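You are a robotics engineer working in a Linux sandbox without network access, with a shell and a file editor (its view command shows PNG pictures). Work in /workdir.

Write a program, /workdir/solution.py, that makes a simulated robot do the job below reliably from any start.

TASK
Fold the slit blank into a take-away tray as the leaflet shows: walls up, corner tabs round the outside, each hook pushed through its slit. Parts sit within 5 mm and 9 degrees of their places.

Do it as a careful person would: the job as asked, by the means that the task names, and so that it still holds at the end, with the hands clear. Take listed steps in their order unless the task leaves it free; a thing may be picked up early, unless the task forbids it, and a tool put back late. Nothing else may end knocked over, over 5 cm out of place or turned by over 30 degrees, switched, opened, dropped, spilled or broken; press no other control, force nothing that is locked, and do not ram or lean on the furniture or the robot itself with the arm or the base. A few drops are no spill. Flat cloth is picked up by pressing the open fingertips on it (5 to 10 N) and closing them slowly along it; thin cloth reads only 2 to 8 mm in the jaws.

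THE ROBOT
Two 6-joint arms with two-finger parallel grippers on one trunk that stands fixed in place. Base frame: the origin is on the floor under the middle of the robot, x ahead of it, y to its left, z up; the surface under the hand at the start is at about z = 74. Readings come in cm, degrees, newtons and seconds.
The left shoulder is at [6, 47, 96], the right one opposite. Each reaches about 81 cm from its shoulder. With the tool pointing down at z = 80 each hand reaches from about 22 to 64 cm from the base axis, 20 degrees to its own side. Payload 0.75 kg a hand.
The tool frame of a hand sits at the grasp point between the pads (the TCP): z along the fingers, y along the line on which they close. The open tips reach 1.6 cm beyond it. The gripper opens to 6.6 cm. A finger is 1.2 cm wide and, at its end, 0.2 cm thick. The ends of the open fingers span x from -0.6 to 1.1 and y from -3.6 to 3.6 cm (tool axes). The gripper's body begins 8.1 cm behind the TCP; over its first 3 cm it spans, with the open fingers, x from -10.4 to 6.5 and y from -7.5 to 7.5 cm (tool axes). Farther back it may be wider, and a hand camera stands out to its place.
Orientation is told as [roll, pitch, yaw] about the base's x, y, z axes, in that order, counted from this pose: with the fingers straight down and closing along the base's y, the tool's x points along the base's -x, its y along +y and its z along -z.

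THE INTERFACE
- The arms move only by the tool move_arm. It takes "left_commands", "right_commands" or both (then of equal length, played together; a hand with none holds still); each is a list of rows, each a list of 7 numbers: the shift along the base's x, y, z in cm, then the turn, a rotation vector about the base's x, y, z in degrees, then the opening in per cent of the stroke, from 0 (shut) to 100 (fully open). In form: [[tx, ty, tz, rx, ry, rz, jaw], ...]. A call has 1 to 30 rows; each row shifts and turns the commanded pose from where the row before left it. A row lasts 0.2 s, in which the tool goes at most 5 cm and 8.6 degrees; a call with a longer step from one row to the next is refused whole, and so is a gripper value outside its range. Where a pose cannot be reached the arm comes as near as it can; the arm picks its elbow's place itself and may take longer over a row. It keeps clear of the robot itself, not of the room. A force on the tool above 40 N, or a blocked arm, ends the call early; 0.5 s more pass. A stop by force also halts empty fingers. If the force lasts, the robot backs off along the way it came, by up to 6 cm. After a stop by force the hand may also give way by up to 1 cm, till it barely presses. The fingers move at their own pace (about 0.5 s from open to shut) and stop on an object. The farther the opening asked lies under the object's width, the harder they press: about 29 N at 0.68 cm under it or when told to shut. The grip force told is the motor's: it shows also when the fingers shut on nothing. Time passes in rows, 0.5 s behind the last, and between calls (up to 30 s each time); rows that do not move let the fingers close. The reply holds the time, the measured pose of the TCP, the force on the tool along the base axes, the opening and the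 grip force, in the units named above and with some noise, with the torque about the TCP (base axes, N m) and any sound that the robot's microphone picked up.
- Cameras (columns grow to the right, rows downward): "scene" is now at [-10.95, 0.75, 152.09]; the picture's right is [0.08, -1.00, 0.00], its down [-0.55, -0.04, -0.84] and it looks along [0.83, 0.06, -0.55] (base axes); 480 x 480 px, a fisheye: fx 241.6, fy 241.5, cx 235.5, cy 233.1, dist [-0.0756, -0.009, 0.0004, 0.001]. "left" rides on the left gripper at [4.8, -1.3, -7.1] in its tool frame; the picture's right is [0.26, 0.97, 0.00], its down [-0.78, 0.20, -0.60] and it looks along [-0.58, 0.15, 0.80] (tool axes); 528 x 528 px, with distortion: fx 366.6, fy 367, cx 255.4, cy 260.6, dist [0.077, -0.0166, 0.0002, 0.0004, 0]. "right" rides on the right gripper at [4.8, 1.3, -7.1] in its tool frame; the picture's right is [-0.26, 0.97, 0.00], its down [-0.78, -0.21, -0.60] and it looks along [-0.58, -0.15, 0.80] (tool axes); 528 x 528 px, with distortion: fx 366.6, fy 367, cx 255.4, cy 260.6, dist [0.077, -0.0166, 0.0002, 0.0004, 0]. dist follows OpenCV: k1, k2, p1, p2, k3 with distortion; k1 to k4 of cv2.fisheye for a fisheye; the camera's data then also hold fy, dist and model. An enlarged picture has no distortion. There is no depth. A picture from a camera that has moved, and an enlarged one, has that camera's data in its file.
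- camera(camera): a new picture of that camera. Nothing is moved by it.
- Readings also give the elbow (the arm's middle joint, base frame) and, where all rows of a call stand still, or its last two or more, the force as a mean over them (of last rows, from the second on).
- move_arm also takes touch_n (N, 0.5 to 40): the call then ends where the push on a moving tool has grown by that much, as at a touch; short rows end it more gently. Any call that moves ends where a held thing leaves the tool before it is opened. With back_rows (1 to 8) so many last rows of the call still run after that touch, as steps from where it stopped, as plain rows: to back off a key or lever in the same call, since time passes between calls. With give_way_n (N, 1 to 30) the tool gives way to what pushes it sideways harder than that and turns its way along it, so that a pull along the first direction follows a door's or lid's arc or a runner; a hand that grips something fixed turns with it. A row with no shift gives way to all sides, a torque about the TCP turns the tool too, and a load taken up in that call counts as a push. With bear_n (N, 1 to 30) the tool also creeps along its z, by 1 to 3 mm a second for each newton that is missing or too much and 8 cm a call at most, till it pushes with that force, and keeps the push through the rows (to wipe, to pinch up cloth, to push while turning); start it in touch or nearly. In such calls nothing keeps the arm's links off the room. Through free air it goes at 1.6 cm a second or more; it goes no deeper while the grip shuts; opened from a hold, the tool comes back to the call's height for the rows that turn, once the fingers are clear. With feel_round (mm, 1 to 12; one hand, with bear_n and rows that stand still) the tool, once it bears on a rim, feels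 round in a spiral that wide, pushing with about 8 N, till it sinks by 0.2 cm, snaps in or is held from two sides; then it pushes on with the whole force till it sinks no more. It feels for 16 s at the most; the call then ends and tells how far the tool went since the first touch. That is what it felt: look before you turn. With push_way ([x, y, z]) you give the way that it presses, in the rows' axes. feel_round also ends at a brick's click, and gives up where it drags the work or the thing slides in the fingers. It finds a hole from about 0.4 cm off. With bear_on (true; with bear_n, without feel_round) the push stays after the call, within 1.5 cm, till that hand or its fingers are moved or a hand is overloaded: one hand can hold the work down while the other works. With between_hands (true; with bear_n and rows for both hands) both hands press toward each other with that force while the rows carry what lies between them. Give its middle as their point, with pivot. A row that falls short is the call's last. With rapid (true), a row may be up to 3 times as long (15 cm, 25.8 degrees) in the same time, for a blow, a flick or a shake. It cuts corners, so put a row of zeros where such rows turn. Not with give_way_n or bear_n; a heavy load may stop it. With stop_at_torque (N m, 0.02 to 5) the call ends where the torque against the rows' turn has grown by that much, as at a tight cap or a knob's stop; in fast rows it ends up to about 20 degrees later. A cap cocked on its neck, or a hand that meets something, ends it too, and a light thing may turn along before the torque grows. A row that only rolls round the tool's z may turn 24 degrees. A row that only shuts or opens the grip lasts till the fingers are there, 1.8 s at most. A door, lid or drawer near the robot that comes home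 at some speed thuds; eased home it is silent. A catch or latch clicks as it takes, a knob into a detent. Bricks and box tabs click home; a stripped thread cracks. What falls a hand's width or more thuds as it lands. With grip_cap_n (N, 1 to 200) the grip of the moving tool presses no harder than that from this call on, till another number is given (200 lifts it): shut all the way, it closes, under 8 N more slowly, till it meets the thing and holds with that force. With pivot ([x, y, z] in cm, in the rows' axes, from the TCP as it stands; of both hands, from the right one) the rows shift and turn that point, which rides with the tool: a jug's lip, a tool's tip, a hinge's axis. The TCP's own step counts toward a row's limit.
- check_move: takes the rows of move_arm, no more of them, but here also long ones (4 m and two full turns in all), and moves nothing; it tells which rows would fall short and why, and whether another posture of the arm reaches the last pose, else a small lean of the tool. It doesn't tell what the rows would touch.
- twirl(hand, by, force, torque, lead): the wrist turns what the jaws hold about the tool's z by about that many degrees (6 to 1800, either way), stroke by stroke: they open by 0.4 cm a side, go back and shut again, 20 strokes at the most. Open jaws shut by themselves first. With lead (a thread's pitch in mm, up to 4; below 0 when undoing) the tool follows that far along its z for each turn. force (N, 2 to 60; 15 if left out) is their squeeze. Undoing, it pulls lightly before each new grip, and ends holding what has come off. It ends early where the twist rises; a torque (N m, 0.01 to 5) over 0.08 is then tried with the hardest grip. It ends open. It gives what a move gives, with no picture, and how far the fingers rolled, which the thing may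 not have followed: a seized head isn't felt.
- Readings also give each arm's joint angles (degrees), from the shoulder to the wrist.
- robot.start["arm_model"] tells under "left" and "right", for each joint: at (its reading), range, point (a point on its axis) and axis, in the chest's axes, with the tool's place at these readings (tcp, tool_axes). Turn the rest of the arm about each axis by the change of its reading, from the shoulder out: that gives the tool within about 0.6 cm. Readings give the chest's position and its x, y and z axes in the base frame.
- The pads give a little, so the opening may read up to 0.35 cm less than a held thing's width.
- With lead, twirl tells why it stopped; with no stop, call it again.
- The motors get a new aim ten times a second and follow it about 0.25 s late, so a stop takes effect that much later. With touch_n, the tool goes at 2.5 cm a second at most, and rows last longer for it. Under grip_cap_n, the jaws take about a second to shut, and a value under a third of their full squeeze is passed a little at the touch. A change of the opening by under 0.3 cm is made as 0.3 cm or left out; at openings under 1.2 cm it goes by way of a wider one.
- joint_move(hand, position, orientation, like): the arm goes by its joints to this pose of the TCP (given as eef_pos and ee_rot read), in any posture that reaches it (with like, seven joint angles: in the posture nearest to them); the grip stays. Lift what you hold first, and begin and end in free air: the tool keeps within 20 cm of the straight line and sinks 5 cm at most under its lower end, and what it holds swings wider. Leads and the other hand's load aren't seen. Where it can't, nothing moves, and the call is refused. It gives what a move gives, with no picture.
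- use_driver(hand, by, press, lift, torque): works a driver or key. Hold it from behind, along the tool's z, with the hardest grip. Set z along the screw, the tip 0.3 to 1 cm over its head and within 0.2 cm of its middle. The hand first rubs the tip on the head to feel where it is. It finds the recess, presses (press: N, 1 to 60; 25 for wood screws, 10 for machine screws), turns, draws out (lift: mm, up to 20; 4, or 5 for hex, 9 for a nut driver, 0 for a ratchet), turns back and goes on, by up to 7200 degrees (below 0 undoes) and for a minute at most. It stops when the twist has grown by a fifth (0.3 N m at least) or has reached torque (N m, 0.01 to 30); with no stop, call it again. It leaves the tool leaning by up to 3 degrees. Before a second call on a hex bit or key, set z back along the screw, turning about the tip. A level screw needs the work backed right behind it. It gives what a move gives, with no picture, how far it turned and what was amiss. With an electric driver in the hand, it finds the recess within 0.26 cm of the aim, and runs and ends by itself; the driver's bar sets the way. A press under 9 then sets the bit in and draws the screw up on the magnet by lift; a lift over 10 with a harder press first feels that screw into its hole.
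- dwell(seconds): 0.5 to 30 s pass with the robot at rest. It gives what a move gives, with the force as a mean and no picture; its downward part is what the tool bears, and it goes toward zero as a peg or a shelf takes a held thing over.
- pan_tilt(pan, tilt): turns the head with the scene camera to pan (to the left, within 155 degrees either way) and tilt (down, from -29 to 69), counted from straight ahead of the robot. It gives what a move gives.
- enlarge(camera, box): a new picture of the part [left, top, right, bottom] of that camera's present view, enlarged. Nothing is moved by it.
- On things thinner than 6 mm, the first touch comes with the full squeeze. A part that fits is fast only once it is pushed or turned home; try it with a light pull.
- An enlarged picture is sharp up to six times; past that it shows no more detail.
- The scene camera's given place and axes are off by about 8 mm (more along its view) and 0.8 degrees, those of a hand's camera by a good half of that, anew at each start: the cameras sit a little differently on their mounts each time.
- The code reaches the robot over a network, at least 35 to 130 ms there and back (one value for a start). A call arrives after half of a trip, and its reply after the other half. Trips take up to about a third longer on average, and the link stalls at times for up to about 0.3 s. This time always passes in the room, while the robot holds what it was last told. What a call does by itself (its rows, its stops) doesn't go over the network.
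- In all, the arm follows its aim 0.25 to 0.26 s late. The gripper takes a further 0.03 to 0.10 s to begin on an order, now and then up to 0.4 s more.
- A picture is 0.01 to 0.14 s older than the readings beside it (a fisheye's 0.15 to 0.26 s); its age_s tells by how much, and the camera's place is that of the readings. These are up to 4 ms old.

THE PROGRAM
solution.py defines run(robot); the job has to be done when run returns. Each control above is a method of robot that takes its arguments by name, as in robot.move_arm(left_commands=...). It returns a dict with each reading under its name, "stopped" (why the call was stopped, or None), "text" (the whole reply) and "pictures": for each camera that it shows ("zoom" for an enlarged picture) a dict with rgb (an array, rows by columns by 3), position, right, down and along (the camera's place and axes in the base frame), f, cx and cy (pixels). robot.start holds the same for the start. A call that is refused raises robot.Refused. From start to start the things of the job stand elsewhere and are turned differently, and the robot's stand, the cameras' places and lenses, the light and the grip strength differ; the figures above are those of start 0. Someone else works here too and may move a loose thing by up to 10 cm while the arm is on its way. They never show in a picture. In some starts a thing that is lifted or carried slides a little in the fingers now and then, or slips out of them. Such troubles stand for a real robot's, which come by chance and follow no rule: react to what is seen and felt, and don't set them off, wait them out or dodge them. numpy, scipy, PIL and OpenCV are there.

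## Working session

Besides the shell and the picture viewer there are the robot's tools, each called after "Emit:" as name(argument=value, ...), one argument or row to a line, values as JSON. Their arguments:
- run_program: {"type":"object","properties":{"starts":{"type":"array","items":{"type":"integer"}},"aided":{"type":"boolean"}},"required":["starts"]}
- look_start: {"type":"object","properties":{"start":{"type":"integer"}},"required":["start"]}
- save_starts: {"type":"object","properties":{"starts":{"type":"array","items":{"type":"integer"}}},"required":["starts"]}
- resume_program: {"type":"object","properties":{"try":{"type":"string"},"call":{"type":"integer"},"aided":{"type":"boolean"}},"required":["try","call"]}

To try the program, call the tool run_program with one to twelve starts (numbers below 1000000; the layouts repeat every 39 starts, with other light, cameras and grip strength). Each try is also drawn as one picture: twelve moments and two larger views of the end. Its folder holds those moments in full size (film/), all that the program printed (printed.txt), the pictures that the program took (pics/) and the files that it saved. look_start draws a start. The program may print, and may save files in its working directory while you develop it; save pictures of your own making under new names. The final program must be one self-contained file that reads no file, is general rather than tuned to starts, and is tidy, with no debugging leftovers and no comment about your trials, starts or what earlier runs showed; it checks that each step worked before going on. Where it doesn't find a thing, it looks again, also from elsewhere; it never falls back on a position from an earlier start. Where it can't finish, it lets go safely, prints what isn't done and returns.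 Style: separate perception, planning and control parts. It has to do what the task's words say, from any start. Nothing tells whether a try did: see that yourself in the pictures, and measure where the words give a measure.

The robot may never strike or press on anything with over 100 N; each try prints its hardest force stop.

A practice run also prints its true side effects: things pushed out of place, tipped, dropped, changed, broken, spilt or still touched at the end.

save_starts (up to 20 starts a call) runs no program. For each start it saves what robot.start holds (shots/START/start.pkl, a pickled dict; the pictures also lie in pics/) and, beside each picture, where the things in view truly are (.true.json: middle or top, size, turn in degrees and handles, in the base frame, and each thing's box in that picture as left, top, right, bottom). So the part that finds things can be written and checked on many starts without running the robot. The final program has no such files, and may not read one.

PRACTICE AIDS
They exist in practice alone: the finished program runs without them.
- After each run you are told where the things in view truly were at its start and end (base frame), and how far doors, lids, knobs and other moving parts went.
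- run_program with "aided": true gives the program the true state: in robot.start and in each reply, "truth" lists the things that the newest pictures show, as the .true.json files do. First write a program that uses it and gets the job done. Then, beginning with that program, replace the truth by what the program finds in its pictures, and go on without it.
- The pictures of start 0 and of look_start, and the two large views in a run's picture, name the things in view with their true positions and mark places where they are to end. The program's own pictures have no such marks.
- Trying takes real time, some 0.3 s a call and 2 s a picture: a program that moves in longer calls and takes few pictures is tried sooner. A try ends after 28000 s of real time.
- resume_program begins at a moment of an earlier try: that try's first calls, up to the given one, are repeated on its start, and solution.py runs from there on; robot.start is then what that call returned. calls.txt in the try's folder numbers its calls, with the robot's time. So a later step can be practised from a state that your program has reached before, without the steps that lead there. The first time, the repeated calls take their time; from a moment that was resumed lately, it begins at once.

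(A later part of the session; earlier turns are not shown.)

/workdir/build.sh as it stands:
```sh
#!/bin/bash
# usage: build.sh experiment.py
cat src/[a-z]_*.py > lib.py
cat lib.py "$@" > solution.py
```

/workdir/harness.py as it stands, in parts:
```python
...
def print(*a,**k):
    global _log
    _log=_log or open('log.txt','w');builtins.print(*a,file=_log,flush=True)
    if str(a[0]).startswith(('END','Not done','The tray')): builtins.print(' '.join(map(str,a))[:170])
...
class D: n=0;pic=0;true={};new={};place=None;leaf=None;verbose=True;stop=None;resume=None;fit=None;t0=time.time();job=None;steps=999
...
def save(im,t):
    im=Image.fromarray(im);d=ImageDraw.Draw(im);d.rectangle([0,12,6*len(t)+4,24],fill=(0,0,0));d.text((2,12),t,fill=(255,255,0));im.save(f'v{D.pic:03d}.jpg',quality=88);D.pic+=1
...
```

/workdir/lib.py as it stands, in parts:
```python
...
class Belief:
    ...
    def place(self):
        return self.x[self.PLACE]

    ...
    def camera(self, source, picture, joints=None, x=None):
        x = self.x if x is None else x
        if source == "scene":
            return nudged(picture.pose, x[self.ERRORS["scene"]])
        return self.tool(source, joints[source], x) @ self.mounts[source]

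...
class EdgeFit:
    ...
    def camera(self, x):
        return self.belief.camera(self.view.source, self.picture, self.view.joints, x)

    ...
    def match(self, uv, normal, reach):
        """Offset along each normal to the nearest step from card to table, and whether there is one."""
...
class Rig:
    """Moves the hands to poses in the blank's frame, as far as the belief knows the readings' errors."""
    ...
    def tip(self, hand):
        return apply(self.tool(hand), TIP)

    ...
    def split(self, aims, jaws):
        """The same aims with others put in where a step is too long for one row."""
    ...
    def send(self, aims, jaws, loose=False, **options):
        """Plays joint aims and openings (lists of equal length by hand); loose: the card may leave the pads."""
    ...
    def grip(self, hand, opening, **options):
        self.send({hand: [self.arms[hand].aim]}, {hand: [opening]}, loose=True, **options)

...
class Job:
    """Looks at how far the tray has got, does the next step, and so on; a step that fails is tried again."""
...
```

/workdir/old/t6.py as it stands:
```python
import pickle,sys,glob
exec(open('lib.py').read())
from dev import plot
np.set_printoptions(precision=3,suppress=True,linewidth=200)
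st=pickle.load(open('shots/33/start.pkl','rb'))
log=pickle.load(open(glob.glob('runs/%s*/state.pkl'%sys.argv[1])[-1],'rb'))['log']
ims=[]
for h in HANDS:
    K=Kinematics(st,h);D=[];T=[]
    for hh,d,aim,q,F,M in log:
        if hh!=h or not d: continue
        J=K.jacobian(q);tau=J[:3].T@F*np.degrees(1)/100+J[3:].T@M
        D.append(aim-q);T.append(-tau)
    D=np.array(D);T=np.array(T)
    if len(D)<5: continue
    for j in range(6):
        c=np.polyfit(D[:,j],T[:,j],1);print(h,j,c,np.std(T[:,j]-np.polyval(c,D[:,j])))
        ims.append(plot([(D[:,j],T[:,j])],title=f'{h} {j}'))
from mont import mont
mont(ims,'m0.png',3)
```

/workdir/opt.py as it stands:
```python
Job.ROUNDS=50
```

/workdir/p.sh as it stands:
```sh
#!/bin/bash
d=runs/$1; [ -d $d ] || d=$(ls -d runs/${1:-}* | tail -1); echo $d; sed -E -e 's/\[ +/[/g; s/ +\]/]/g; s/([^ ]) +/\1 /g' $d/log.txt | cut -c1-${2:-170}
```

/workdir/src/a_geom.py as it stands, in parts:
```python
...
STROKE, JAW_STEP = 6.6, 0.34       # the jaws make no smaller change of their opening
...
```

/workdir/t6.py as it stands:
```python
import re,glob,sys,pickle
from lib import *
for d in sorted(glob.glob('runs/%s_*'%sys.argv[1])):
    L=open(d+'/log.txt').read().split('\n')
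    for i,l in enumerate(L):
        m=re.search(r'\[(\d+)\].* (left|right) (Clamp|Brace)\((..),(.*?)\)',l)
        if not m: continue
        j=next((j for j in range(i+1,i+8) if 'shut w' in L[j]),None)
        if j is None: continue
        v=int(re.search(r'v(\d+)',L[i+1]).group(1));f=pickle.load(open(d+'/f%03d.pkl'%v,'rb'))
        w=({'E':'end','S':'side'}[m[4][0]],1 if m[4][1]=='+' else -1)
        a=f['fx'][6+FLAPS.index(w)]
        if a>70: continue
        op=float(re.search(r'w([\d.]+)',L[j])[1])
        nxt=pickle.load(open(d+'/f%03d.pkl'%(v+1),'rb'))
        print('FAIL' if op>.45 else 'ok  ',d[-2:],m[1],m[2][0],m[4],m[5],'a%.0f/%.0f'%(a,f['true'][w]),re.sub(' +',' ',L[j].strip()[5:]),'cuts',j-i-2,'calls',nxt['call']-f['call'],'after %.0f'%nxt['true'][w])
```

```bash
cd /workdir && ./build.sh harness.py opt.py && python3 t6.py 071 | sort | cut -c1-120 | awk '$1=="FAIL" || ($1=="ok" && $7 ~ /^a[23]/)'
```

```text
FAIL 47 318 l S+ 9,90,0 a30/31 w0.76 [-8.96 11.04 1.92] 16.2 cuts 0 calls 20 after 36
FAIL 47 342 l S+ 9,90,0 a36/36 w0.94 [-9.13 11.16 1.6 ] 21.1 cuts 0 calls 18 after 38
FAIL 47 363 l S+ 4,90,0 a38/38 w0.76 [-3.87 11.09 1.71] 19.9 cuts 0 calls 20 after 39
FAIL 47 422 r S+ -9,90,-6 a39/39 w0.68 [ 8.97 10.74 2.08] 18.5 cuts 0 calls 18 after 40
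FAIL 50 314 l S+ 9,90,0 a29/30 w0.86 [-9.19 11.08 1.94] 20.1 cuts 0 calls 16 after 33
FAIL 51 396 l S- -9,90,0 a29/30 w0.59 [ -8.83 -10.56 2.02] 17.8 cuts 0 calls 16 after 36
FAIL 51 416 l S- -4,90,0 a34/36 w0.56 [ -3.88 -10.96 1.38] 3.6 cuts 1 calls 22 after 46
FAIL 52 316 l S+ 9,90,0 a30/31 w0.75 [-8.91 11.06 1.96] 3.1 cuts 0 calls 22 after 46
FAIL 55 342 l S+ 9,90,0 a31/32 w0.70 [-8.97 10.91 2.07] 12.0 cuts 0 calls 22 after 36
FAIL 55 368 l S+ 9,90,0 a36/36 w0.64 [-8.78 10.92 1.93] 23.4 cuts 0 calls 18 after 38
FAIL 58 317 r S+ -9,90,0 a29/29 w0.60 [ 8.83 11.01 2. ] 18.2 cuts 0 calls 20 after 34
FAIL 58 340 r S+ -4,90,0 a34/34 w0.81 [ 3.94 11.17 1.83] 5.2 cuts 0 calls 22 after 37
FAIL 58 423 l S- -4,90,0 a28/31 w0.57 [ -3.92 -10.58 2.04] 19.3 cuts 0 calls 16 after 36
FAIL 58 443 l S- -4,-90,0 a33/36 w0.76 [ -3.8 -10.94 1.52] 2.7 cuts 0 calls 22 after 46
FAIL 59 343 r S- -4,90,0 a27/30 w0.65 [ -3.97 -10.84 1.92] 18.4 cuts 0 calls 16 after 36
FAIL 60 128 r E+ -5,90,0 a28/28 w0.86 [15.22 -5.03 1.83] 21.2 cuts 0 calls 18 after 34
FAIL 60 371 r S- 9,90,0 a28/30 w0.79 [ 8.92 -10.72 1.92] 20.8 cuts 0 calls 16 after 34
FAIL 60 446 r S+ -9,90,0 a30/29 w0.66 [ 8.83 10.94 2. ] 17.5 cuts 0 calls 18 after 34
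FAIL 60 467 r S+ -4,90,0 a34/34 w0.59 [ 3.77 10.93 1.9 ] 20.7 cuts 0 calls 16 after 34
FAIL 60 631 r S+ -8,90,0 a51/50 w0.59 [ 8.17 10.8 0.89] 2.4 cuts 1 calls 22 after 51
ok   47 136 l E- 0,90,0 a30/29 w0.14 [-14.78 0.1 2.11] 17.7 cuts 0 calls 15 after 88
ok   47 279 r S- 8,-90,0 a27/30 w0.14 [ 7.93 -10.92 1.84] 21.3 cuts 0 calls 11 after 88
ok   47 98 r E+ -5,90,0 a28/28 w0.14 [15.21 -4.84 1.91] 21.1 cuts 0 calls 10 after 89
ok   49 338 l S+ 9,90,0 a29/30 w0.17 [-8.93 11.15 1.99] 30.1 cuts 0 calls 18 after 30
ok   49 360 r S- 9,90,0 a28/51 w0.17 [ 8.87 -11.17 2. ] 30.2 cuts 0 calls 18 after 51
ok   49 85 l E- 5,90,0 a25/0 w0.10 [-15.22 -4.79 2.32] 30.0 cuts 0 calls 12 after 0
ok   50 334 l S+ 4,90,0 a33/33 w0.30 [-3.91 11.12 1.93] 25.4 cuts 0 calls 20 after 50
ok   50 391 l S- -4,90,0 a28/30 w0.13 [ -3.62 -11.02 1.84] 25.0 cuts 0 calls 18 after 51
ok   50 96 l E- 5,90,0 a25/25 w0.13 [-15.15 -4.67 2.2 ] 24.8 cuts 0 calls 12 after 90
ok   51 120 r E+ -5,-90,0 a28/28 w0.13 [15.35 -5.04 1.68] 24.8 cuts 0 calls 12 after 89
ok   51 161 l E- 0,90,0 a32/30 w0.13 [-15.24 0.32 1.83] 25.0 cuts 0 calls 10 after 89
ok   51 339 r S+ -9,90,0 a30/30 w0.20 [ 8.85 11.1 1.94] 24.8 cuts 0 calls 18 after 50
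ok   52 134 l E- 0,90,0 a30/29 w0.10 [-15.29 0.09 2.02] 29.0 cuts 0 calls 14 after 89
ok   52 276 r S- 8,-90,0 a27/29 w0.17 [ 7.93 -11.13 1.97] 28.9 cuts 0 calls 11 after 86
ok   52 94 r E+ -5,-90,0 a25/25 w0.10 [15. -4.76 2.28] 27.1 cuts 0 calls 12 after 89
ok   55 121 r E+ -5,-90,0 a28/28 w0.11 [15.12 -5.01 1.78] 33.3 cuts 0 calls 12 after 90
ok   55 162 l E- 0,90,0 a30/29 w0.11 [-15. 0.2 2.08] 33.4 cuts 0 calls 12 after 89
ok   55 302 r S- 8,-90,0 a28/30 w0.18 [ 7.98 -10.98 2. ] 33.2 cuts 0 calls 11 after 87
ok   55 389 l S+ 9,90,0 a39/38 w0.20 [-8.64 10.72 1.99] 32.7 cuts 0 calls 22 after 50
ok   57 279 r S+ -9,90,0 a29/30 w0.20 [ 8.8 10.93 2.09] 29.3 cuts 0 calls 18 after 50
ok   57 334 r S- 9,-90,0 a27/30 w0.41 [ 9.01 -10.94 1.82] 3.4 cuts 0 calls 26 after 49
ok   57 57 l E- 5,90,0 a25/25 w0.10 [-15.07 -4.77 2.19] 26.6 cuts 0 calls 14 after 89
ok   58 130 l E- 0,90,0 a31/30 w0.12 [-15.16 0.16 1.76] 25.0 cuts 0 calls 19 after 90
ok   58 365 l S+ 9,90,0 a38/37 w0.14 [-9.06 10.81 1.12] 19.6 cuts 1 calls 20 after 51
ok   58 92 r E+ -5,90,0 a28/28 w0.12 [14.87 -4.66 2.25] 25.0 cuts 0 calls 10 after 89
ok   59 126 r E+ -5,90,0 a28/28 w0.14 [15.29 -5.09 1.84] 17.0 cuts 2 calls 11 after 88
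ok   59 165 l E- 0,90,0 a30/30 w0.10 [-15.31 0.19 1.99] 33.2 cuts 0 calls 11 after 90
ok   59 363 l S- -9,-90,0 a34/36 w0.14 [ -9.01 -11.04 1.65] 19.0 cuts 1 calls 20 after 51
ok   59 421 r S+ -9,90,0 a26/26 w0.17 [ 8.79 11.22 2.28] 33.3 cuts 0 calls 18 after 50
ok   60 150 r E+ -5,-90,0 a34/34 w0.13 [15.23 -5.01 1.57] 21.2 cuts 0 calls 12 after 88
ok   60 191 l E- 0,90,0 a31/30 w0.13 [-15. 0.11 1.9 ] 20.3 cuts 0 calls 14 after 89
ok   60 391 l S- -4,-90,0 a31/34 w0.17 [ -3.85 -11.29 2.01] 21.1 cuts 0 calls 18 after 50
ok   60 486 l S+ 9,90,0 a36/34 w0.17 [-9.16 10.96 1.47] 21.0 cuts 0 calls 20 after 51
ok   61 133 l E- 0,90,0 a31/29 w0.12 [-14.47 0.03 2.11] 29.9 cuts 0 calls 13 after 89
ok   61 273 l S- -8,90,0 a27/29 w0.16 [ -8.09 -11.21 1.87] 29.8 cuts 1 calls 11 after 88
ok   61 313 r S+ -9,-90,0 a30/31 w0.18 [ 8.91 11.19 1.95] 29.5 cuts 0 calls 18 after 50
ok   61 92 r E+ -5,-90,0 a28/28 w0.11 [15.27 -5.13 1.69] 30.0 cuts 0 calls 12 after 90
ok   63 128 l E- 5,90,0 a29/28 w0.11 [-15.16 -4.76 2.07] 25.6 cuts 0 calls 13 after 89
ok   63 169 r E+ -4,90,0 a29/30 w0.14 [14.99 -4.18 2.07] 19.1 cuts 0 calls 12 after 88
ok   63 342 l S- -8,90,0 a27/30 w0.17 [ -7.92 -10.78 2.17] 27.9 cuts 0 calls 11 after 86
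ok   63 382 r S+ -9,-90,0 a31/32 w0.17 [ 8.83 11.06 1.86] 28.5 cuts 0 calls 18 after 51
```

```bash
cd /workdir && cat src/b_blank.py && sed -n 1,30p src/a_geom.py && sed -n '/^STROKE\|^TIP\|^PAD\|^EDGE_SLOPE\|^JAW/p' src/a_geom.py
```

```text
# ---------------------------------------------------------------- the blank
# Its own frame: x along the long side, y along the short side, z up from the table.

CARD = 0.16
END_CREASE, SIDE_CREASE, TAB_CREASE, HOOK_CREASE = 15.05, 10.9, 15.31, 18.51
WALL, END_HALF_WIDTH, HOOK_LENGTH, HOOK_MIDDLE = 3.79, 10.8, 1.1, 12.9
SLIT = (16.05, 18.09, 7.33, 8.02)
CORNERS = ((1, 1), (1, -1), (-1, 1), (-1, -1))


class Panel:
    """A flat piece of the blank, hinged to its parent; rings keep the card on their left."""

    def __init__(self, parent, crease, outward, rings, cut):
        self.parent, self.outward = parent, vec(*outward, 0)
        self.crease = vec(*crease, CARD / 2)
        self.axis = np.cross(self.outward, UP)
        self.rings = [np.array(ring, float) for ring in rings]
        self.cut = [(np.array(a, float), np.array(b, float)) for line in cut for a, b in zip(line, line[1:])]
        self.root = (self.rings[0][-1], self.rings[0][0])
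        self.rims = [np.array([(*(a + share * (b - a)), CARD / 2) for a, b in zip(ring, np.roll(ring, -1, axis=0))
                               for share in ramp(0, 1, 2.0 / np.linalg.norm(b - a))[:-1]]) for ring in self.rings]
        cells = [ramp(low, high, 1.9) for low, high in zip(self.rings[0].min(axis=0), self.rings[0].max(axis=0))]
        self.patches = grid(*[(cuts[1:] + cuts[:-1]) / 2 for cuts in cells], [CARD / 2])
        self.patch_area = np.prod([cuts[1] - cuts[0] for cuts in cells])


def build_panels():
    def mirrored(line, sx, sy):
        line = [(sx * x, sy * y) for x, y in line]
        return line if sx * sy > 0 else line[::-1]

    e, s, t, h = END_CREASE, SIDE_CREASE, TAB_CREASE, HOOK_CREASE
    end_top, side_top = e + WALL, s + WALL
    half_end = [(end_top, END_HALF_WIDTH - 0.38), (end_top - 0.38, END_HALF_WIDTH), (e, END_HALF_WIDTH)]
    end = mirrored(half_end, 1, -1) + half_end
    x0, x1, y0, y1 = SLIT
    slit = [(x0, y0), (x0, y1), (x1, y1), (x1, y0)]
    notch = [(1.27 * np.cos(a), side_top - 1.27 * np.sin(a)) for a in np.linspace(0, np.pi, 7)]
    rim = [(t, side_top)] + notch + [(-t, side_top)]
    tab_low = [(t, 11.18), (17.77, 11.42), (h, 12.06)]
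    tab_high = [(h, 13.7), (17.77, 14.46), (t, 14.58)]
    hook = [(h, 12.06), (h + HOOK_LENGTH, 12.49), (h + HOOK_LENGTH, 13.3), (h, 13.7)]

    panels = {"base": Panel(None, (0, 0), (1, 0), [[(e, -s), (e, s), (-e, s), (-e, -s)]], [])}
    for k in (1, -1):
        rings = [mirrored(end, k, 1), mirrored(slit, k, 1), mirrored(slit, k, -1)]
        panels["end", k] = Panel("base", (k * e, 0), (k, 0), rings, rings[:1] + [ring + ring[:1] for ring in rings[1:]])
    for k in (1, -1):
        panels["side", k] = Panel("base", (0, k * s), (0, k), [mirrored([(e, s)] + rim + [(-e, s)], 1, k)],
                                  [mirrored(rim, 1, k)])
    for sx, sy in CORNERS:
        panels["tab", sx, sy] = Panel(("side", sy), (sx * t, sy * HOOK_MIDDLE), (sx, 0),
                                      [mirrored(tab_low + tab_high, sx, sy)],
                                      [mirrored(tab_low, sx, sy), mirrored(tab_high, sx, sy)])
    for sx, sy in CORNERS:
        line = mirrored(hook, sx, sy)
        panels["hook", sx, sy] = Panel(("tab", sx, sy), (sx * h, sy * HOOK_MIDDLE), (sx, 0), [line], [line])
    return panels


PANELS = build_panels()
FLAPS = [name for name in PANELS if name != "base"]
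ENDS, SIDES = FLAPS[:2], FLAPS[2:4]
NAMES = dict(zip(FLAPS, ["right end wall", "left end wall", "back side wall", "front side wall"] + [
    "%s %s %s" % (side, end, part) for part in ("tab", "hook") for end in ("right", "left") for side in ("back", "front")]))


def fold(angles):
    """Where each panel has got to from the flat, for these crease angles (in the order of FLAPS)."""
    frames = {"base": np.eye(4)}
    for name, angle in zip(FLAPS, angles):
        panel = PANELS[name]
        frames[name] = frames[panel.parent] @ about(panel.crease, panel.axis, angle)
    return frames


def locked(corner, angles):
    """Only its hook can keep a tab this far round."""
    return angles[("tab", *corner)] > 72 and angles["side", corner[1]] > 75


def tied(wall, angles):
    """Whether a locked corner holds a wall up."""
    return any(locked(corner, angles) for corner in CORNERS if wall in (("end", corner[0]), ("side", corner[1])))
import re
from collections import Counter, namedtuple
from contextlib import contextmanager

import cv2
import numpy as np
from scipy.ndimage import map_coordinates
from scipy.spatial import ConvexHull
from scipy.spatial.distance import cdist
from scipy.spatial.transform import Rotation

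HANDS = ("left", "right")
UP = np.array([0.0, 0.0, 1.0])
TABLE = 74.0


# ---------------------------------------------------------------- geometry

def vec(*values):
    return np.array(values, float)


def unit(v):
    return np.asarray(v, float) / np.linalg.norm(v)


def turn(axis, degrees):
    return cv2.Rodrigues(unit(axis) * np.radians(degrees))[0]


STROKE, JAW_STEP = 6.6, 0.34       # the jaws make no smaller change of their opening
TIP = vec(0.42, 0.0, 1.55)          # middle of the shut fingertips, tool frame
TIP_HALF_WIDTH, TIP_THICKNESS = 0.5, 0.16
PAD_SLOPE, BACK_SLOPE = 0.094, 0.433    # how a finger's inner and outer face recede above its tip
EDGE_SLOPE = {1: 0.2, -1: 0.35}         # how it widens toward the camera and away from it
```

```bash
cd /workdir && cat > opt.py <<'EOF'
Job.ROUNDS=1
D.resume=('071_start47',318)
def state(s,h,tag):
    a=s.arms[h];tip=s.tip(h);F=D.reply[h+'_wrist_force'];w,q=a.opening,a.squeeze
    r=s.robot.camera(camera=h)
    print('    %s w%.2f q%.1f tip %s F %s S+ %s tilt %s later w%s q%s'%(tag,w,q,tip,F,D.new.get(('side',1)),D.place[3:],r.get(h+'_opening'),r.get(h+'_gripper_force')))
def shut(s,h):
    a=s.arms[h]
    state(s,h,'led')
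    s.grip(h,0);state(s,h,'shut')
    for _ in range(6):
        s.grip(h,max(a.opening+0.07,JAW_STEP));state(s,h,'eased')
        s.grip(h,0);state(s,h,'shut')
        if a.opening<.25: break
Rig.shut=shut
EOF
./build.sh harness.py opt.py
```

```text
(no output)
```

Emit:
resume_program(
  try="071_start47",
  call=318,
  aided=true,
)

```text
start 47: the program ran to its end; ended at 561 s after 44 calls; force stops 0; side effects: none; picture: runs/072_start47/film.png
truly, at the start (base frame, cm): slit tray blank middle [42.9, 13.2, 74.1], turned -101.0 degrees; slit tray blank left end wall middle [46.1, 29.9, 74.1], turned to 0.0 degrees (shut 90.0, open 0.0); slit tray blank front left corner tab middle [33.4, 32.2, 74.1], turned to 0.0 degrees (shut 90.0, open 0.0); slit tray blank back left hook middle [59.2, 29.5, 74.1], turned to 0.0 degrees (shut 90.0, open 0.0); slit tray blank back left corner tab middle [58.8, 27.3, 74.1], turned to 0.0 degrees (shut 90.0, open 0.0); slit tray blank right end wall middle [39.7, -3.4, 74.1], turned to 0.0 degrees (shut 90.0, open 0.0); slit tray blank front right corner tab middle [27.0, -0.8, 74.1], turned to 0.0 degrees (shut 90.0, open 0.0); slit tray blank front side wall middle [30.4, 15.7, 74.1], turned to 0.0 degrees (shut 90.0, open 0.0); slit tray blank back side wall middle [55.5, 10.8, 74.1], turned to 0.0 degrees (shut 90.0, open 0.0); slit tray blank back right corner tab middle [52.4, -5.7, 74.1], turned to 0.0 degrees (shut 90.0, open 0.0); slit tray blank back right hook middle [52.0, -7.9, 74.1], turned to 0.0 degrees (shut 90.0, open 0.0); tray leaflet middle [73.5, 4.9, 87.3], turned -95.0 degrees
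truly, at the end (base frame, cm): slit tray blank middle [39.1, -2.7, 74.1], turned -61.0 degrees; slit tray blank front right hook middle [38.7, -24.1, 76.8], turned to -0.0 degrees (shut 90.0, open 0.0); slit tray blank front right corner tab middle [37.0, -22.9, 76.1], turned to 29.4 degrees (shut 90.0, open 0.0); slit tray blank back left hook middle [39.7, 18.3, 77.3], turned to -0.0 degrees (shut 90.0, open 0.0); slit tray blank back left corner tab middle [41.4, 17.4, 76.2], turned to 42.8 degrees (shut 90.0, open 0.0); slit tray blank left end wall middle [31.8, 10.3, 76.0], turned to 94.3 degrees (shut 90.0, open 0.0); slit tray blank right end wall middle [46.4, -15.8, 76.0], turned to 89.9 degrees (shut 90.0, open 0.0); slit tray blank front side wall middle [28.5, -8.6, 75.6], turned to 50.5 degrees (shut 90.0, open 0.0); slit tray blank front left hook middle [21.3, 8.1, 77.2], turned to 0.0 degrees (shut 90.0, open 0.0); slit tray blank front left corner tab middle [21.1, 6.1, 76.3], turned to 42.4 degrees (shut 90.0, open 0.0); slit tray blank back right hook middle [58.0, -13.4, 76.8], turned to -0.0 degrees (shut 90.0, open 0.0); slit tray blank back right corner tab middle [57.6, -11.4, 76.0], turned to 29.3 degrees (shut 90.0, open 0.0); slit tray blank back side wall middle [49.9, 3.3, 75.3], turned to 39.9 degrees (shut 90.0, open 0.0)
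truly, parts that move: slit tray blank left end wall turns from 90 (shut) to 0 (open) degrees: 0 at the start, 0 to 167.3 on the way, 94.3 at the end; slit tray blank front left corner tab turns from 90 (shut) to 0 (open) degrees: 0 at the start, 0 to 79.4 on the way, 42.4 at the end; slit tray blank back left hook turns from 90 (shut) to 0 (open) degrees: 0 at the start, 0 to 0 on the way, -0 at the end; slit tray blank back left corner tab turns from 90 (shut) to 0 (open) degrees: 0 at the start, 0 to 80.1 on the way, 42.8 at the end; slit tray blank right end wall turns from 90 (shut) to 0 (open) degrees: 0 at the start, 0 to 170.7 on the way, 89.9 at the end; slit tray blank front right corner tab turns from 90 (shut) to 0 (open) degrees: 0 at the start, 0 to 57.1 on the way, 29.4 at the end; slit tray blank front side wall turns from 90 (shut) to 0 (open) degrees: 0 at the start, 0 to 87.6 on the way, 50.5 at the end; slit tray blank back side wall turns from 90 (shut) to 0 (open) degrees: 0 at the start, 0 to 82.3 on the way, 39.9 at the end
END crashed
END calls 362 pics 2 1160s E+=90 E-=94 S+=40 S-=50 T++=29 T+-=29 T-+=43 T--=42 H++=-0 H+-=-0 H-+=-0 H--=0
```

```bash
cd /workdir && ./p.sh 072
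```

```text
runs/072_start47
    v0 S 521/539 m1 at [41.2 -1.7 -62.2] err [0.1 0. -0.2] leaf [74.2 5. -94.1] E+=91/90 E-=94/94 S+=31/31 S-=48/51 T++=30/29 T+-=30/30 T-+=43/43 T--=43/42
== [318] raise the back side wall m2.0 left Brace(S+,9,90,0) - (1057s)
    v1 L 173/180 m4 d[0.39 0.16 0.01] 
    led w0.25 q21.2 tip [-8.96 11.23 2.07] F [14.0, -12.4, -3.8] S+ 81.9 tilt [0.1 0.] later wNone qNone
    shut w0.25 q20.5 tip [-8.96 11.22 2.07] F [11.5, -9.0, -4.1] S+ 82.3 tilt [0.1 0.] later wNone qNone
    eased w0.61 q16.6 tip [-8.9 11.14 2.05] F [-0.8, 0.5, 3.4] S+ 65.4 tilt [0. 0.] later wNone qNone
    shut w0.61 q17.0 tip [-8.9 11.14 2.05] F [-1.8, 1.1, 2.6] S+ 65.5 tilt [0. 0.] later wNone qNone
    eased w0.83 q5.9 tip [-8.88 11.2 2.12] F [5.4, -3.9, 0.1] S+ 57.2 tilt [0.1 0.] later wNone qNone
    shut w0.83 q6.0 tip [-8.88 11.21 2.12] F [4.9, -5.7, 1.2] S+ 57.2 tilt [0.1 0.] later wNone qNone
    eased w0.86 q0.1 tip [-8.88 11.21 2.12] F [-1.2, 0.1, 0.3] S+ 42.1 tilt [0. 0.] later wNone qNone
    shut w0.43 q20.3 tip [-8.87 11.2 2.12] F [0.7, 0.5, 2.2] S+ 42.2 tilt [0. 0.] later wNone qNone
    eased w0.54 q0.3 tip [-8.87 11.21 2.12] F [0.6, -0.6, 0.3] S+ 40.9 tilt [0. 0.] later wNone qNone
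    shut w0.36 q21.1 tip [-8.87 11.22 2.12] F [-0.1, 0.6, 2.6] S+ 40.4 tilt [0. 0.] later wNone qNone
    eased w0.47 q2.5 tip [-8.87 11.21 2.12] F [-0.1, 1.0, 0.6] S+ 40.3 tilt [0. 0.] later wNone qNone
    shut w0.47 q2.9 tip [-8.87 11.22 2.12] F [-0.6, 0.5, 0.7] S+ 40.3 tilt [0. 0.] later wNone qNone
    eased w0.54 q0.1 tip [-8.87 11.22 2.12] F [-0.6, 0.5, 0.9] S+ 40.3 tilt [0. 0.] later wNone qNone
    shut w0.32 q20.5 tip [-8.88 11.24 2.12] F [-0.4, -0.8, 0.4] S+ 39.9 tilt [0. 0.] later wNone qNone
Traceback (most recent call last):
  File "solution.py", line 2192, in run
    job.work();job.report()
    ~~~~~~~~^^
  File "solution.py", line 2067, in work
    if not self.advance():
           ~~~~~~~~~~~~^^
  File "solution.py", line 2159, in g
    r=f(s,*a,**k)
  File "solution.py", line 2056, in advance
    self.carry_out(plan)
    ~~~~~~~~~~~~~~^^^^^^
  File "solution.py", line 2159, in g
    r=f(s,*a,**k)
  File "solution.py", line 2011, in carry_out
    {Pinch: skills.pinch, Clamp: skills.clamp, Brace: skills.brace}[type(grip)](plan.hand, grip)
    ~~~~~~~~~~~~~~~~~~~~~~~~~~~~~~~~~~~~~~~~~~~~~~~~~~~~~~~~~~~~~~~~~~~~~~~~~~~^^^^^^^^^^^^^^^^^
  File "solution.py", line 1836, in brace
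    self.clamp(hand, role)
    ~~~~~~~~~~^^^^^^^^^^^^
  File "solution.py", line 1830, in clamp
    self.check_grip(hand, role.wall)
    ~~~~~~~~~~~~~~~^^^^^^^^^^^^^^^^^
  File "solution.py", line 2158, in g
    if before: before(s,*a,**k)
               ~~~~~~^^^^^^^^^^
  File "solution.py", line 2177, in <lambda>
    hook(Skills,'check_grip',before=lambda s,h,f:print(' shut w%.2f'%s.rig.arms[h].opening,s.rig.tip(h),D.reply[h+'_gripper_force']))
                                                                                                           ~~~~~~~^^^^^^^^^^^^^^^^^^^^
KeyError: 'left_gripper_force'

END crashed
{'dwell': 2, 'cameras': 1, 'enlarges': 1, 'move_arm': 88, 'cameral': 12} cpu 2
END calls 362 pics 2 1160s E+=90 E-=94 S+=40 S-=50 T++=29 T+-=29 T-+=43 T--=42 H++=-0 H+-=-0 H-+=-0 H--=0
```

```bash
cd /workdir && cat > opt.py <<'EOF'
Job.ROUNDS=1
D.resume=('071_start47',318)
def state(s,h,tag):
    a=s.arms[h];tip=s.tip(h);w,q=a.opening,a.squeeze;keep=D.reply
    extra=[l for l in keep['text'].split('\n') if not re.match(r'(left|right)_|time|chest|head',l)]
    r=s.robot.camera(camera=h);D.reply=keep
    print('    %s t%.1f w%.2f q%.1f z%.2f S+ %s'%(tag,keep['time'],w,q,tip[2],D.new.get(('side',1))),extra)
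def shut(s,h):
    a=s.arms[h]
    def rows(js,**k):
        s.send({h:[a.aim]*len(js)},{h:list(js)},loose=True,**k);state(s,h,str(js)+str(k or ''))
    state(s,h,'led')
    rows([0.34]);rows([0]);rows([0,0,0,0]);rows([0],grip_cap_n=25);rows([0],grip_cap_n=200)
    rows([0.34]);rows([0.02]);rows([0]);rows([0.34,0]);rows([0.34,0.34,0]);rows([0.7,0]);rows([0.7,0.35,0]);rows([1.3,0])
    raise Halt
Rig.shut=shut
EOF
./build.sh harness.py opt.py
```

```text
(no output)
```

Emit:
resume_program(
  try="071_start47",
  call=318,
  aided=true,
)

```text
start 47: the program ran to its end; ended at 552 s after 44 calls; force stops 0; side effects: none; picture: runs/073_start47/film.png
truly, at the start (base frame, cm): slit tray blank middle [42.9, 13.2, 74.1], turned -101.0 degrees; slit tray blank left end wall middle [46.1, 29.9, 74.1], turned to 0.0 degrees (shut 90.0, open 0.0); slit tray blank front left corner tab middle [33.4, 32.2, 74.1], turned to 0.0 degrees (shut 90.0, open 0.0); slit tray blank back left hook middle [59.2, 29.5, 74.1], turned to 0.0 degrees (shut 90.0, open 0.0); slit tray blank back left corner tab middle [58.8, 27.3, 74.1], turned to 0.0 degrees (shut 90.0, open 0.0); slit tray blank right end wall middle [39.7, -3.4, 74.1], turned to 0.0 degrees (shut 90.0, open 0.0); slit tray blank front right corner tab middle [27.0, -0.8, 74.1], turned to 0.0 degrees (shut 90.0, open 0.0); slit tray blank front side wall middle [30.4, 15.7, 74.1], turned to 0.0 degrees (shut 90.0, open 0.0); slit tray blank back side wall middle [55.5, 10.8, 74.1], turned to 0.0 degrees (shut 90.0, open 0.0); slit tray blank back right corner tab middle [52.4, -5.7, 74.1], turned to 0.0 degrees (shut 90.0, open 0.0); slit tray blank back right hook middle [52.0, -7.9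, 74.1], turned to 0.0 degrees (shut 90.0, open 0.0); tray leaflet middle [73.5, 4.9, 87.3], turned -95.0 degrees
truly, at the end (base frame, cm): slit tray blank middle [39.6, -2.8, 74.1], turned -60.0 degrees; slit tray blank front right hook middle [39.7, -24.3, 76.8], turned to -0.0 degrees (shut 90.0, open 0.0); slit tray blank front right corner tab middle [38.0, -23.0, 76.1], turned to 29.4 degrees (shut 90.0, open 0.0); slit tray blank back left hook middle [39.6, 18.0, 77.3], turned to -0.0 degrees (shut 90.0, open 0.0); slit tray blank back left corner tab middle [41.3, 17.1, 76.3], turned to 42.8 degrees (shut 90.0, open 0.0); slit tray blank left end wall middle [32.1, 10.0, 76.0], turned to 94.3 degrees (shut 90.0, open 0.0); slit tray blank right end wall middle [47.2, -15.9, 76.0], turned to 89.9 degrees (shut 90.0, open 0.0); slit tray blank front side wall middle [29.2, -8.9, 75.6], turned to 50.5 degrees (shut 90.0, open 0.0); slit tray blank front left hook middle [21.7, 7.6, 77.2], turned to 0.0 degrees (shut 90.0, open 0.0); slit tray blank front left corner tab middle [21.5, 5.6, 76.3], turned to 42.4 degrees (shut 90.0, open 0.0); slit tray blank back right hook middle [58.4, -13.4, 76.8], turned to -0.0 degrees (shut 90.0, open 0.0); slit tray blank back right corner tab middle [58.1, -11.3, 76.1], turned to 29.3 degrees (shut 90.0, open 0.0); slit tray blank back side wall middle [50.2, 3.3, 75.5], turned to 47.3 degrees (shut 90.0, open 0.0)
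truly, parts that move: slit tray blank left end wall turns from 90 (shut) to 0 (open) degrees: 0 at the start, 0 to 94.4 on the way, 94.3 at the end; slit tray blank front left corner tab turns from 90 (shut) to 0 (open) degrees: 0 at the start, 0 to 42.5 on the way, 42.4 at the end; slit tray blank back left hook turns from 90 (shut) to 0 (open) degrees: 0 at the start, 0 to 0 on the way, -0 at the end; slit tray blank back left corner tab turns from 90 (shut) to 0 (open) degrees: 0 at the start, 0 to 42.8 on the way, 42.8 at the end; slit tray blank right end wall turns from 90 (shut) to 0 (open) degrees: 0 at the start, 0 to 89.9 on the way, 89.9 at the end; slit tray blank front right corner tab turns from 90 (shut) to 0 (open) degrees: 0 at the start, 0 to 29.5 on the way, 29.4 at the end; slit tray blank front side wall turns from 90 (shut) to 0 (open) degrees: 0 at the start, 0 to 50.8 on the way, 50.5 at the end; slit tray blank back side wall turns from 90 (shut) to 0 (open) degrees: 0 at the start, 0 to 85.5 on the way, 47.3 at the end
END calls 362 pics 2 94s E+=90 E-=94 S+=48 S-=50 T++=29 T+-=29 T-+=43 T--=42 H++=-0 H+-=-0 H-+=-0 H--=0
```

```bash
cd /workdir && ./p.sh 073 220
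```

```text
runs/073_start47
    v0 S 520/539 m1 at [41.2 -1.7 -62.2] err [0.1 0. -0.2] leaf [74.2 5.2 -94.1] E+=91/90 E-=94/94 S+=31/31 S-=48/51 T++=30/29 T+-=30/30 T-+=43/43 T--=43/42
== [318] raise the back side wall m2.0 left Brace(S+,9,90,0) - (7s)
    v1 L 172/180 m0 d[0.39 0.17 0.01] 
    led t527.9 w0.29 q10.5 z1.94 S+ 80.3 ["left joints allow a turn about the tool's z of: [150.0, -190.0]"]
    [0.34] t529.7 w0.25 q16.1 z1.94 S+ 82.1 ["left joints allow a turn about the tool's z of: [150.0, -190.0]"]
    [0] t530.5 w0.14 q20.8 z1.90 S+ 85.0 ["left joints allow a turn about the tool's z of: [150.0, -190.0]"]
    [0, 0, 0, 0] t531.9 w0.14 q20.8 z1.90 S+ 85.2 ["left joints allow a turn about the tool's z of: [150.0, -190.0]"]
    [0]{'grip_cap_n': 25} t532.8 w0.14 q20.7 z1.90 S+ 85.4 ["left joints allow a turn about the tool's z of: [150.0, -190.0]"]
    [0]{'grip_cap_n': 200} t533.6 w0.14 q20.8 z1.90 S+ 85.5 ["left joints allow a turn about the tool's z of: [150.0, -190.0]"]
    [0.34] t534.9 w0.68 q16.5 z1.99 S+ 61.0 ["left joints allow a turn about the tool's z of: [150.0, -190.0]"]
    [0.02] t535.7 w0.68 q15.5 z1.99 S+ 61.0 ["left joints allow a turn about the tool's z of: [150.0, -190.0]"]
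    [0] t536.6 w0.68 q16.6 z1.99 S+ 61.0 ["left joints allow a turn about the tool's z of: [150.0, -190.0]"]
    [0.34, 0] t538.4 w0.68 q15.8 z1.99 S+ 61.2 ["left joints allow a turn about the tool's z of: [150.0, -190.0]"]
    [0.34, 0.34, 0] t539.6 w0.68 q16.5 z2.00 S+ 61.3 ["left joints allow a turn about the tool's z of: [150.0, -190.0]"]
    [0.7, 0] t540.9 w0.68 q21.6 z2.01 S+ 47.7 ["left joints allow a turn about the tool's z of: [150.0, -190.0]"]
    [0.7, 0.35, 0] t542.5 w0.68 q16.3 z2.01 S+ 47.4 ["left joints allow a turn about the tool's z of: [150.0, -190.0]"]
    [1.3, 0] t543.7 w0.68 q21.7 z2.02 S+ 47.5 ["left joints allow a turn about the tool's z of: [150.0, -190.0]"]
halted
{'dwell': 2, 'cameras': 1, 'enlarges': 1, 'move_arm': 73, 'cameral': 12} cpu 2
END calls 362 pics 2 94s E+=90 E-=94 S+=48 S-=50 T++=29 T+-=29 T-+=43 T--=42 H++=-0 H+-=-0 H-+=-0 H--=0
```

```bash
cd /workdir && cat ed.py && ./p.sh 071_start63 200 | grep -n -B8 -A8 'CUT' | cut -c1-190 | head -50; head -c 600 runs/071_start63/calls.txt
```

```text
def ed(f,*pairs):
    s=open(f).read()
    for a,b in zip(pairs[::2],pairs[1::2]):
        assert s.count(a)==1,(s.count(a),a)
        s=s.replace(a,b)
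    open(f,'w').write(s)
A,B,C,F,R,P,G,H=['src/'+n+'.py' for n in 'a_geom b_blank c_cam d_fit e_room f_plan g_ctrl h_skills'.split()]
103-    v68 L 68/76 m0 d[-0.17 0.07 0.04] E-=86/89 T--=89/90
104-    v69 S 473/532 m0 at [49.4 2.5 -99.9] err [0.1 0.5 0.1] leaf [0.5 0.6 -2.] E+=89/89 E-=88/89 S+=51/ S-=88/91 T++=44/44 T+-=89/90 T-+=30/30 T--=89/90 H+-=93/92 H--=94/92
105-== [639] slide 2 [40. -4. -96.]
106-    v70 L 85/91 m14 d[-0.12 -0.12 0.1] 
107-    v71 R 87/95 m0 d[-0.02 -0.11 0.15] 
108-    v72 S 377/461 m0 at [40.1 -3.9 -96.1] err [0. 0.6 -0.1] leaf [0.5 0.6 -2.] E+=89/89 E-=88/89 S+=51/50 S-=89/91 T++=44/44 T+-=89/90 T-+=30/30 T--=89/90 H+-=93/92 H--=94/92
109-== [674] bend the back left hook m2.0 right Brace(S+,-8,90,0) Twist+1 (2683s)
110-    v73 R 125/125 m9 d[0.42 -0.04 -0.35] 
111:   CUT 685 stopped in row 1 (right hand): the held thing left the tool; the commanded pose is now the
112-    shut w0.11 [8.18 10.87 1.06] 28.1
113-    v74 L 144/150 m0 d[0.05 -0.52 -0.19] S+=90/91
114-    v75 L 110/117 m0 d[-0.01 -0.01 -0.04] 
115-    v76 L 74/77 m0 d[-0.01 0.02 -0.02] 
116-    shut w0.11 [-19.04 8.8 1.77] 27.9
117-    v77 L 72/74 m8 d[-0.16 -0.28 -0.04] T-+=31/30 H-+=47/44
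118-  + square the back left hook m1.8 Curl-1
119-    v78 L 84/88 m4 d[-0.07 -0.08 -0.12] H-+=45/44
--
147-  + square the back right hook m2.4 Curl+1
148-    v98 R 142/151 m0 d[-0.07 0.01 -0.01] 
149-    v99 R 16/16 m0 d[-0.02 -0.03 0.04] 
150-    v100 R 93/102 m0 d[0.09 -0.13 -0.04] T++=42/42
151-    v101 S 369/407 m0 at [40.7 5.8 -90.5] err [0. 0.6 0.5] leaf [1. 0.8 -0.8] E+=89/91 E-=88/89 S+=91/91 S-=89/90 T++=42/42 T+-=89/89 T-+=90/90 T--=89/90 H++=93/93 H+-=93/92 H-+=97/94 H-
152-== [927] slide 2 [39. 6. -96.]
153-    v102 L 143/171 m0 d[0.81 0.5 0.28] 
154-    v103 R 30/33 m41 d[0.23 -0.18 0.05] 
155:   CUT 948 stopped in row 3 (right hand): the force on the tool passed its limit at 40 N (the reading
156-Trying again: stopped in row 3 (right hand): the force on the tool passed its limit at 40 N (the readings are from after the stop); the commanded pose is now the measured one
157-    v104 S 327/370 m0 at [39.9 6.1 -90.2] err [0.1 0.5 -0.2] leaf [0.8 0.8 -2.6] E+=89/89 E-=88/89 S+=90/91 S-=89/90 T++=42/42 T+-=89/89 T-+=90/90 T--=89/89 H++=93/93 H+-=93/92 H-+=97/94
158-== [956] slide 2 [39. 6. -96.]
159-    v105 L 163/192 m1 d[-0. 0.05 -0.02] 
160-    v106 R 119/125 m3 d[-0.13 0.22 0.19] 
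161-    v107 S 331/372 m0 at [39.6 6. -91.7] err [-0. 0.5 0.3] leaf [0.8 0.8 -2.6] E+=89/89 E-=88/89 S+=90/91 S-=89/90 T++=42/42 T+-=89/89 T-+=90/90 T--=89/89 H++=94/93 H+-=93/92 H-+=97/94 H
162-== [991] push in the back right hook m0.3 left Brace(S+,8,-90,0) Tuck-1 (3748s)
163-    v108 L 65/72 m6 d[-0.6 -0.23 -0.17] 
1 1.1 s dwell
2 1.3 s camera
3 2.9 s dwell
4 3.1 s camera
5 6.2 s move_arm
6 8.6 s move_arm
7 10.0 s pan_tilt
8 11.2 s dwell
9 11.3 s camera
10 12.2 s enlarge
11 20.6 s move_arm
12 22.7 s move_arm
13 23.8 s dwell
14 24.0 s camera
15 25.8 s move_arm
16 26.7 s move_arm
17 27.6 s move_arm
18 28.8 s move_arm
19 30.1 s move_arm
20 31.4 s move_arm
21 38.1 s move_arm
22 39.3 s dwell
23 39.5 s camera
24 41.4 s move_arm
25 42.2 s move_arm
26 43.1 s move_arm
27 44.4 s move_arm
28 45.6 s move_arm
29 46.9 s move_arm
30 53.7 s move_arm
31 55.0 s move_arm
32 56.2 s move_arm
33 57.6 s move_arm
34 58.9 s move
```

```bash
cd /workdir && sed -n '941,950p' runs/071_start63/calls.txt | tr '\n' ';'; python3 -c "
from PIL import Image
ims=[Image.open('runs/071_start63/v%03d.jpg'%k) for k in (103,106)]
o=Image.new('RGB',(1056,528))
for i,m in enumerate(ims): o.paste(m,(528*i,0))
o.save('m0.png')"
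```

```text
941 1560.5 s move_arm;942 1561.8 s move_arm;943 1562.9 s dwell;944 1563.0 s camera;945 1565.0 s move_arm;946 1565.8 s move_arm;947 1566.8 s move_arm;948 1568.3 s move_arm;949 1569.7 s move_arm;950 1571.4 s move_arm;
```

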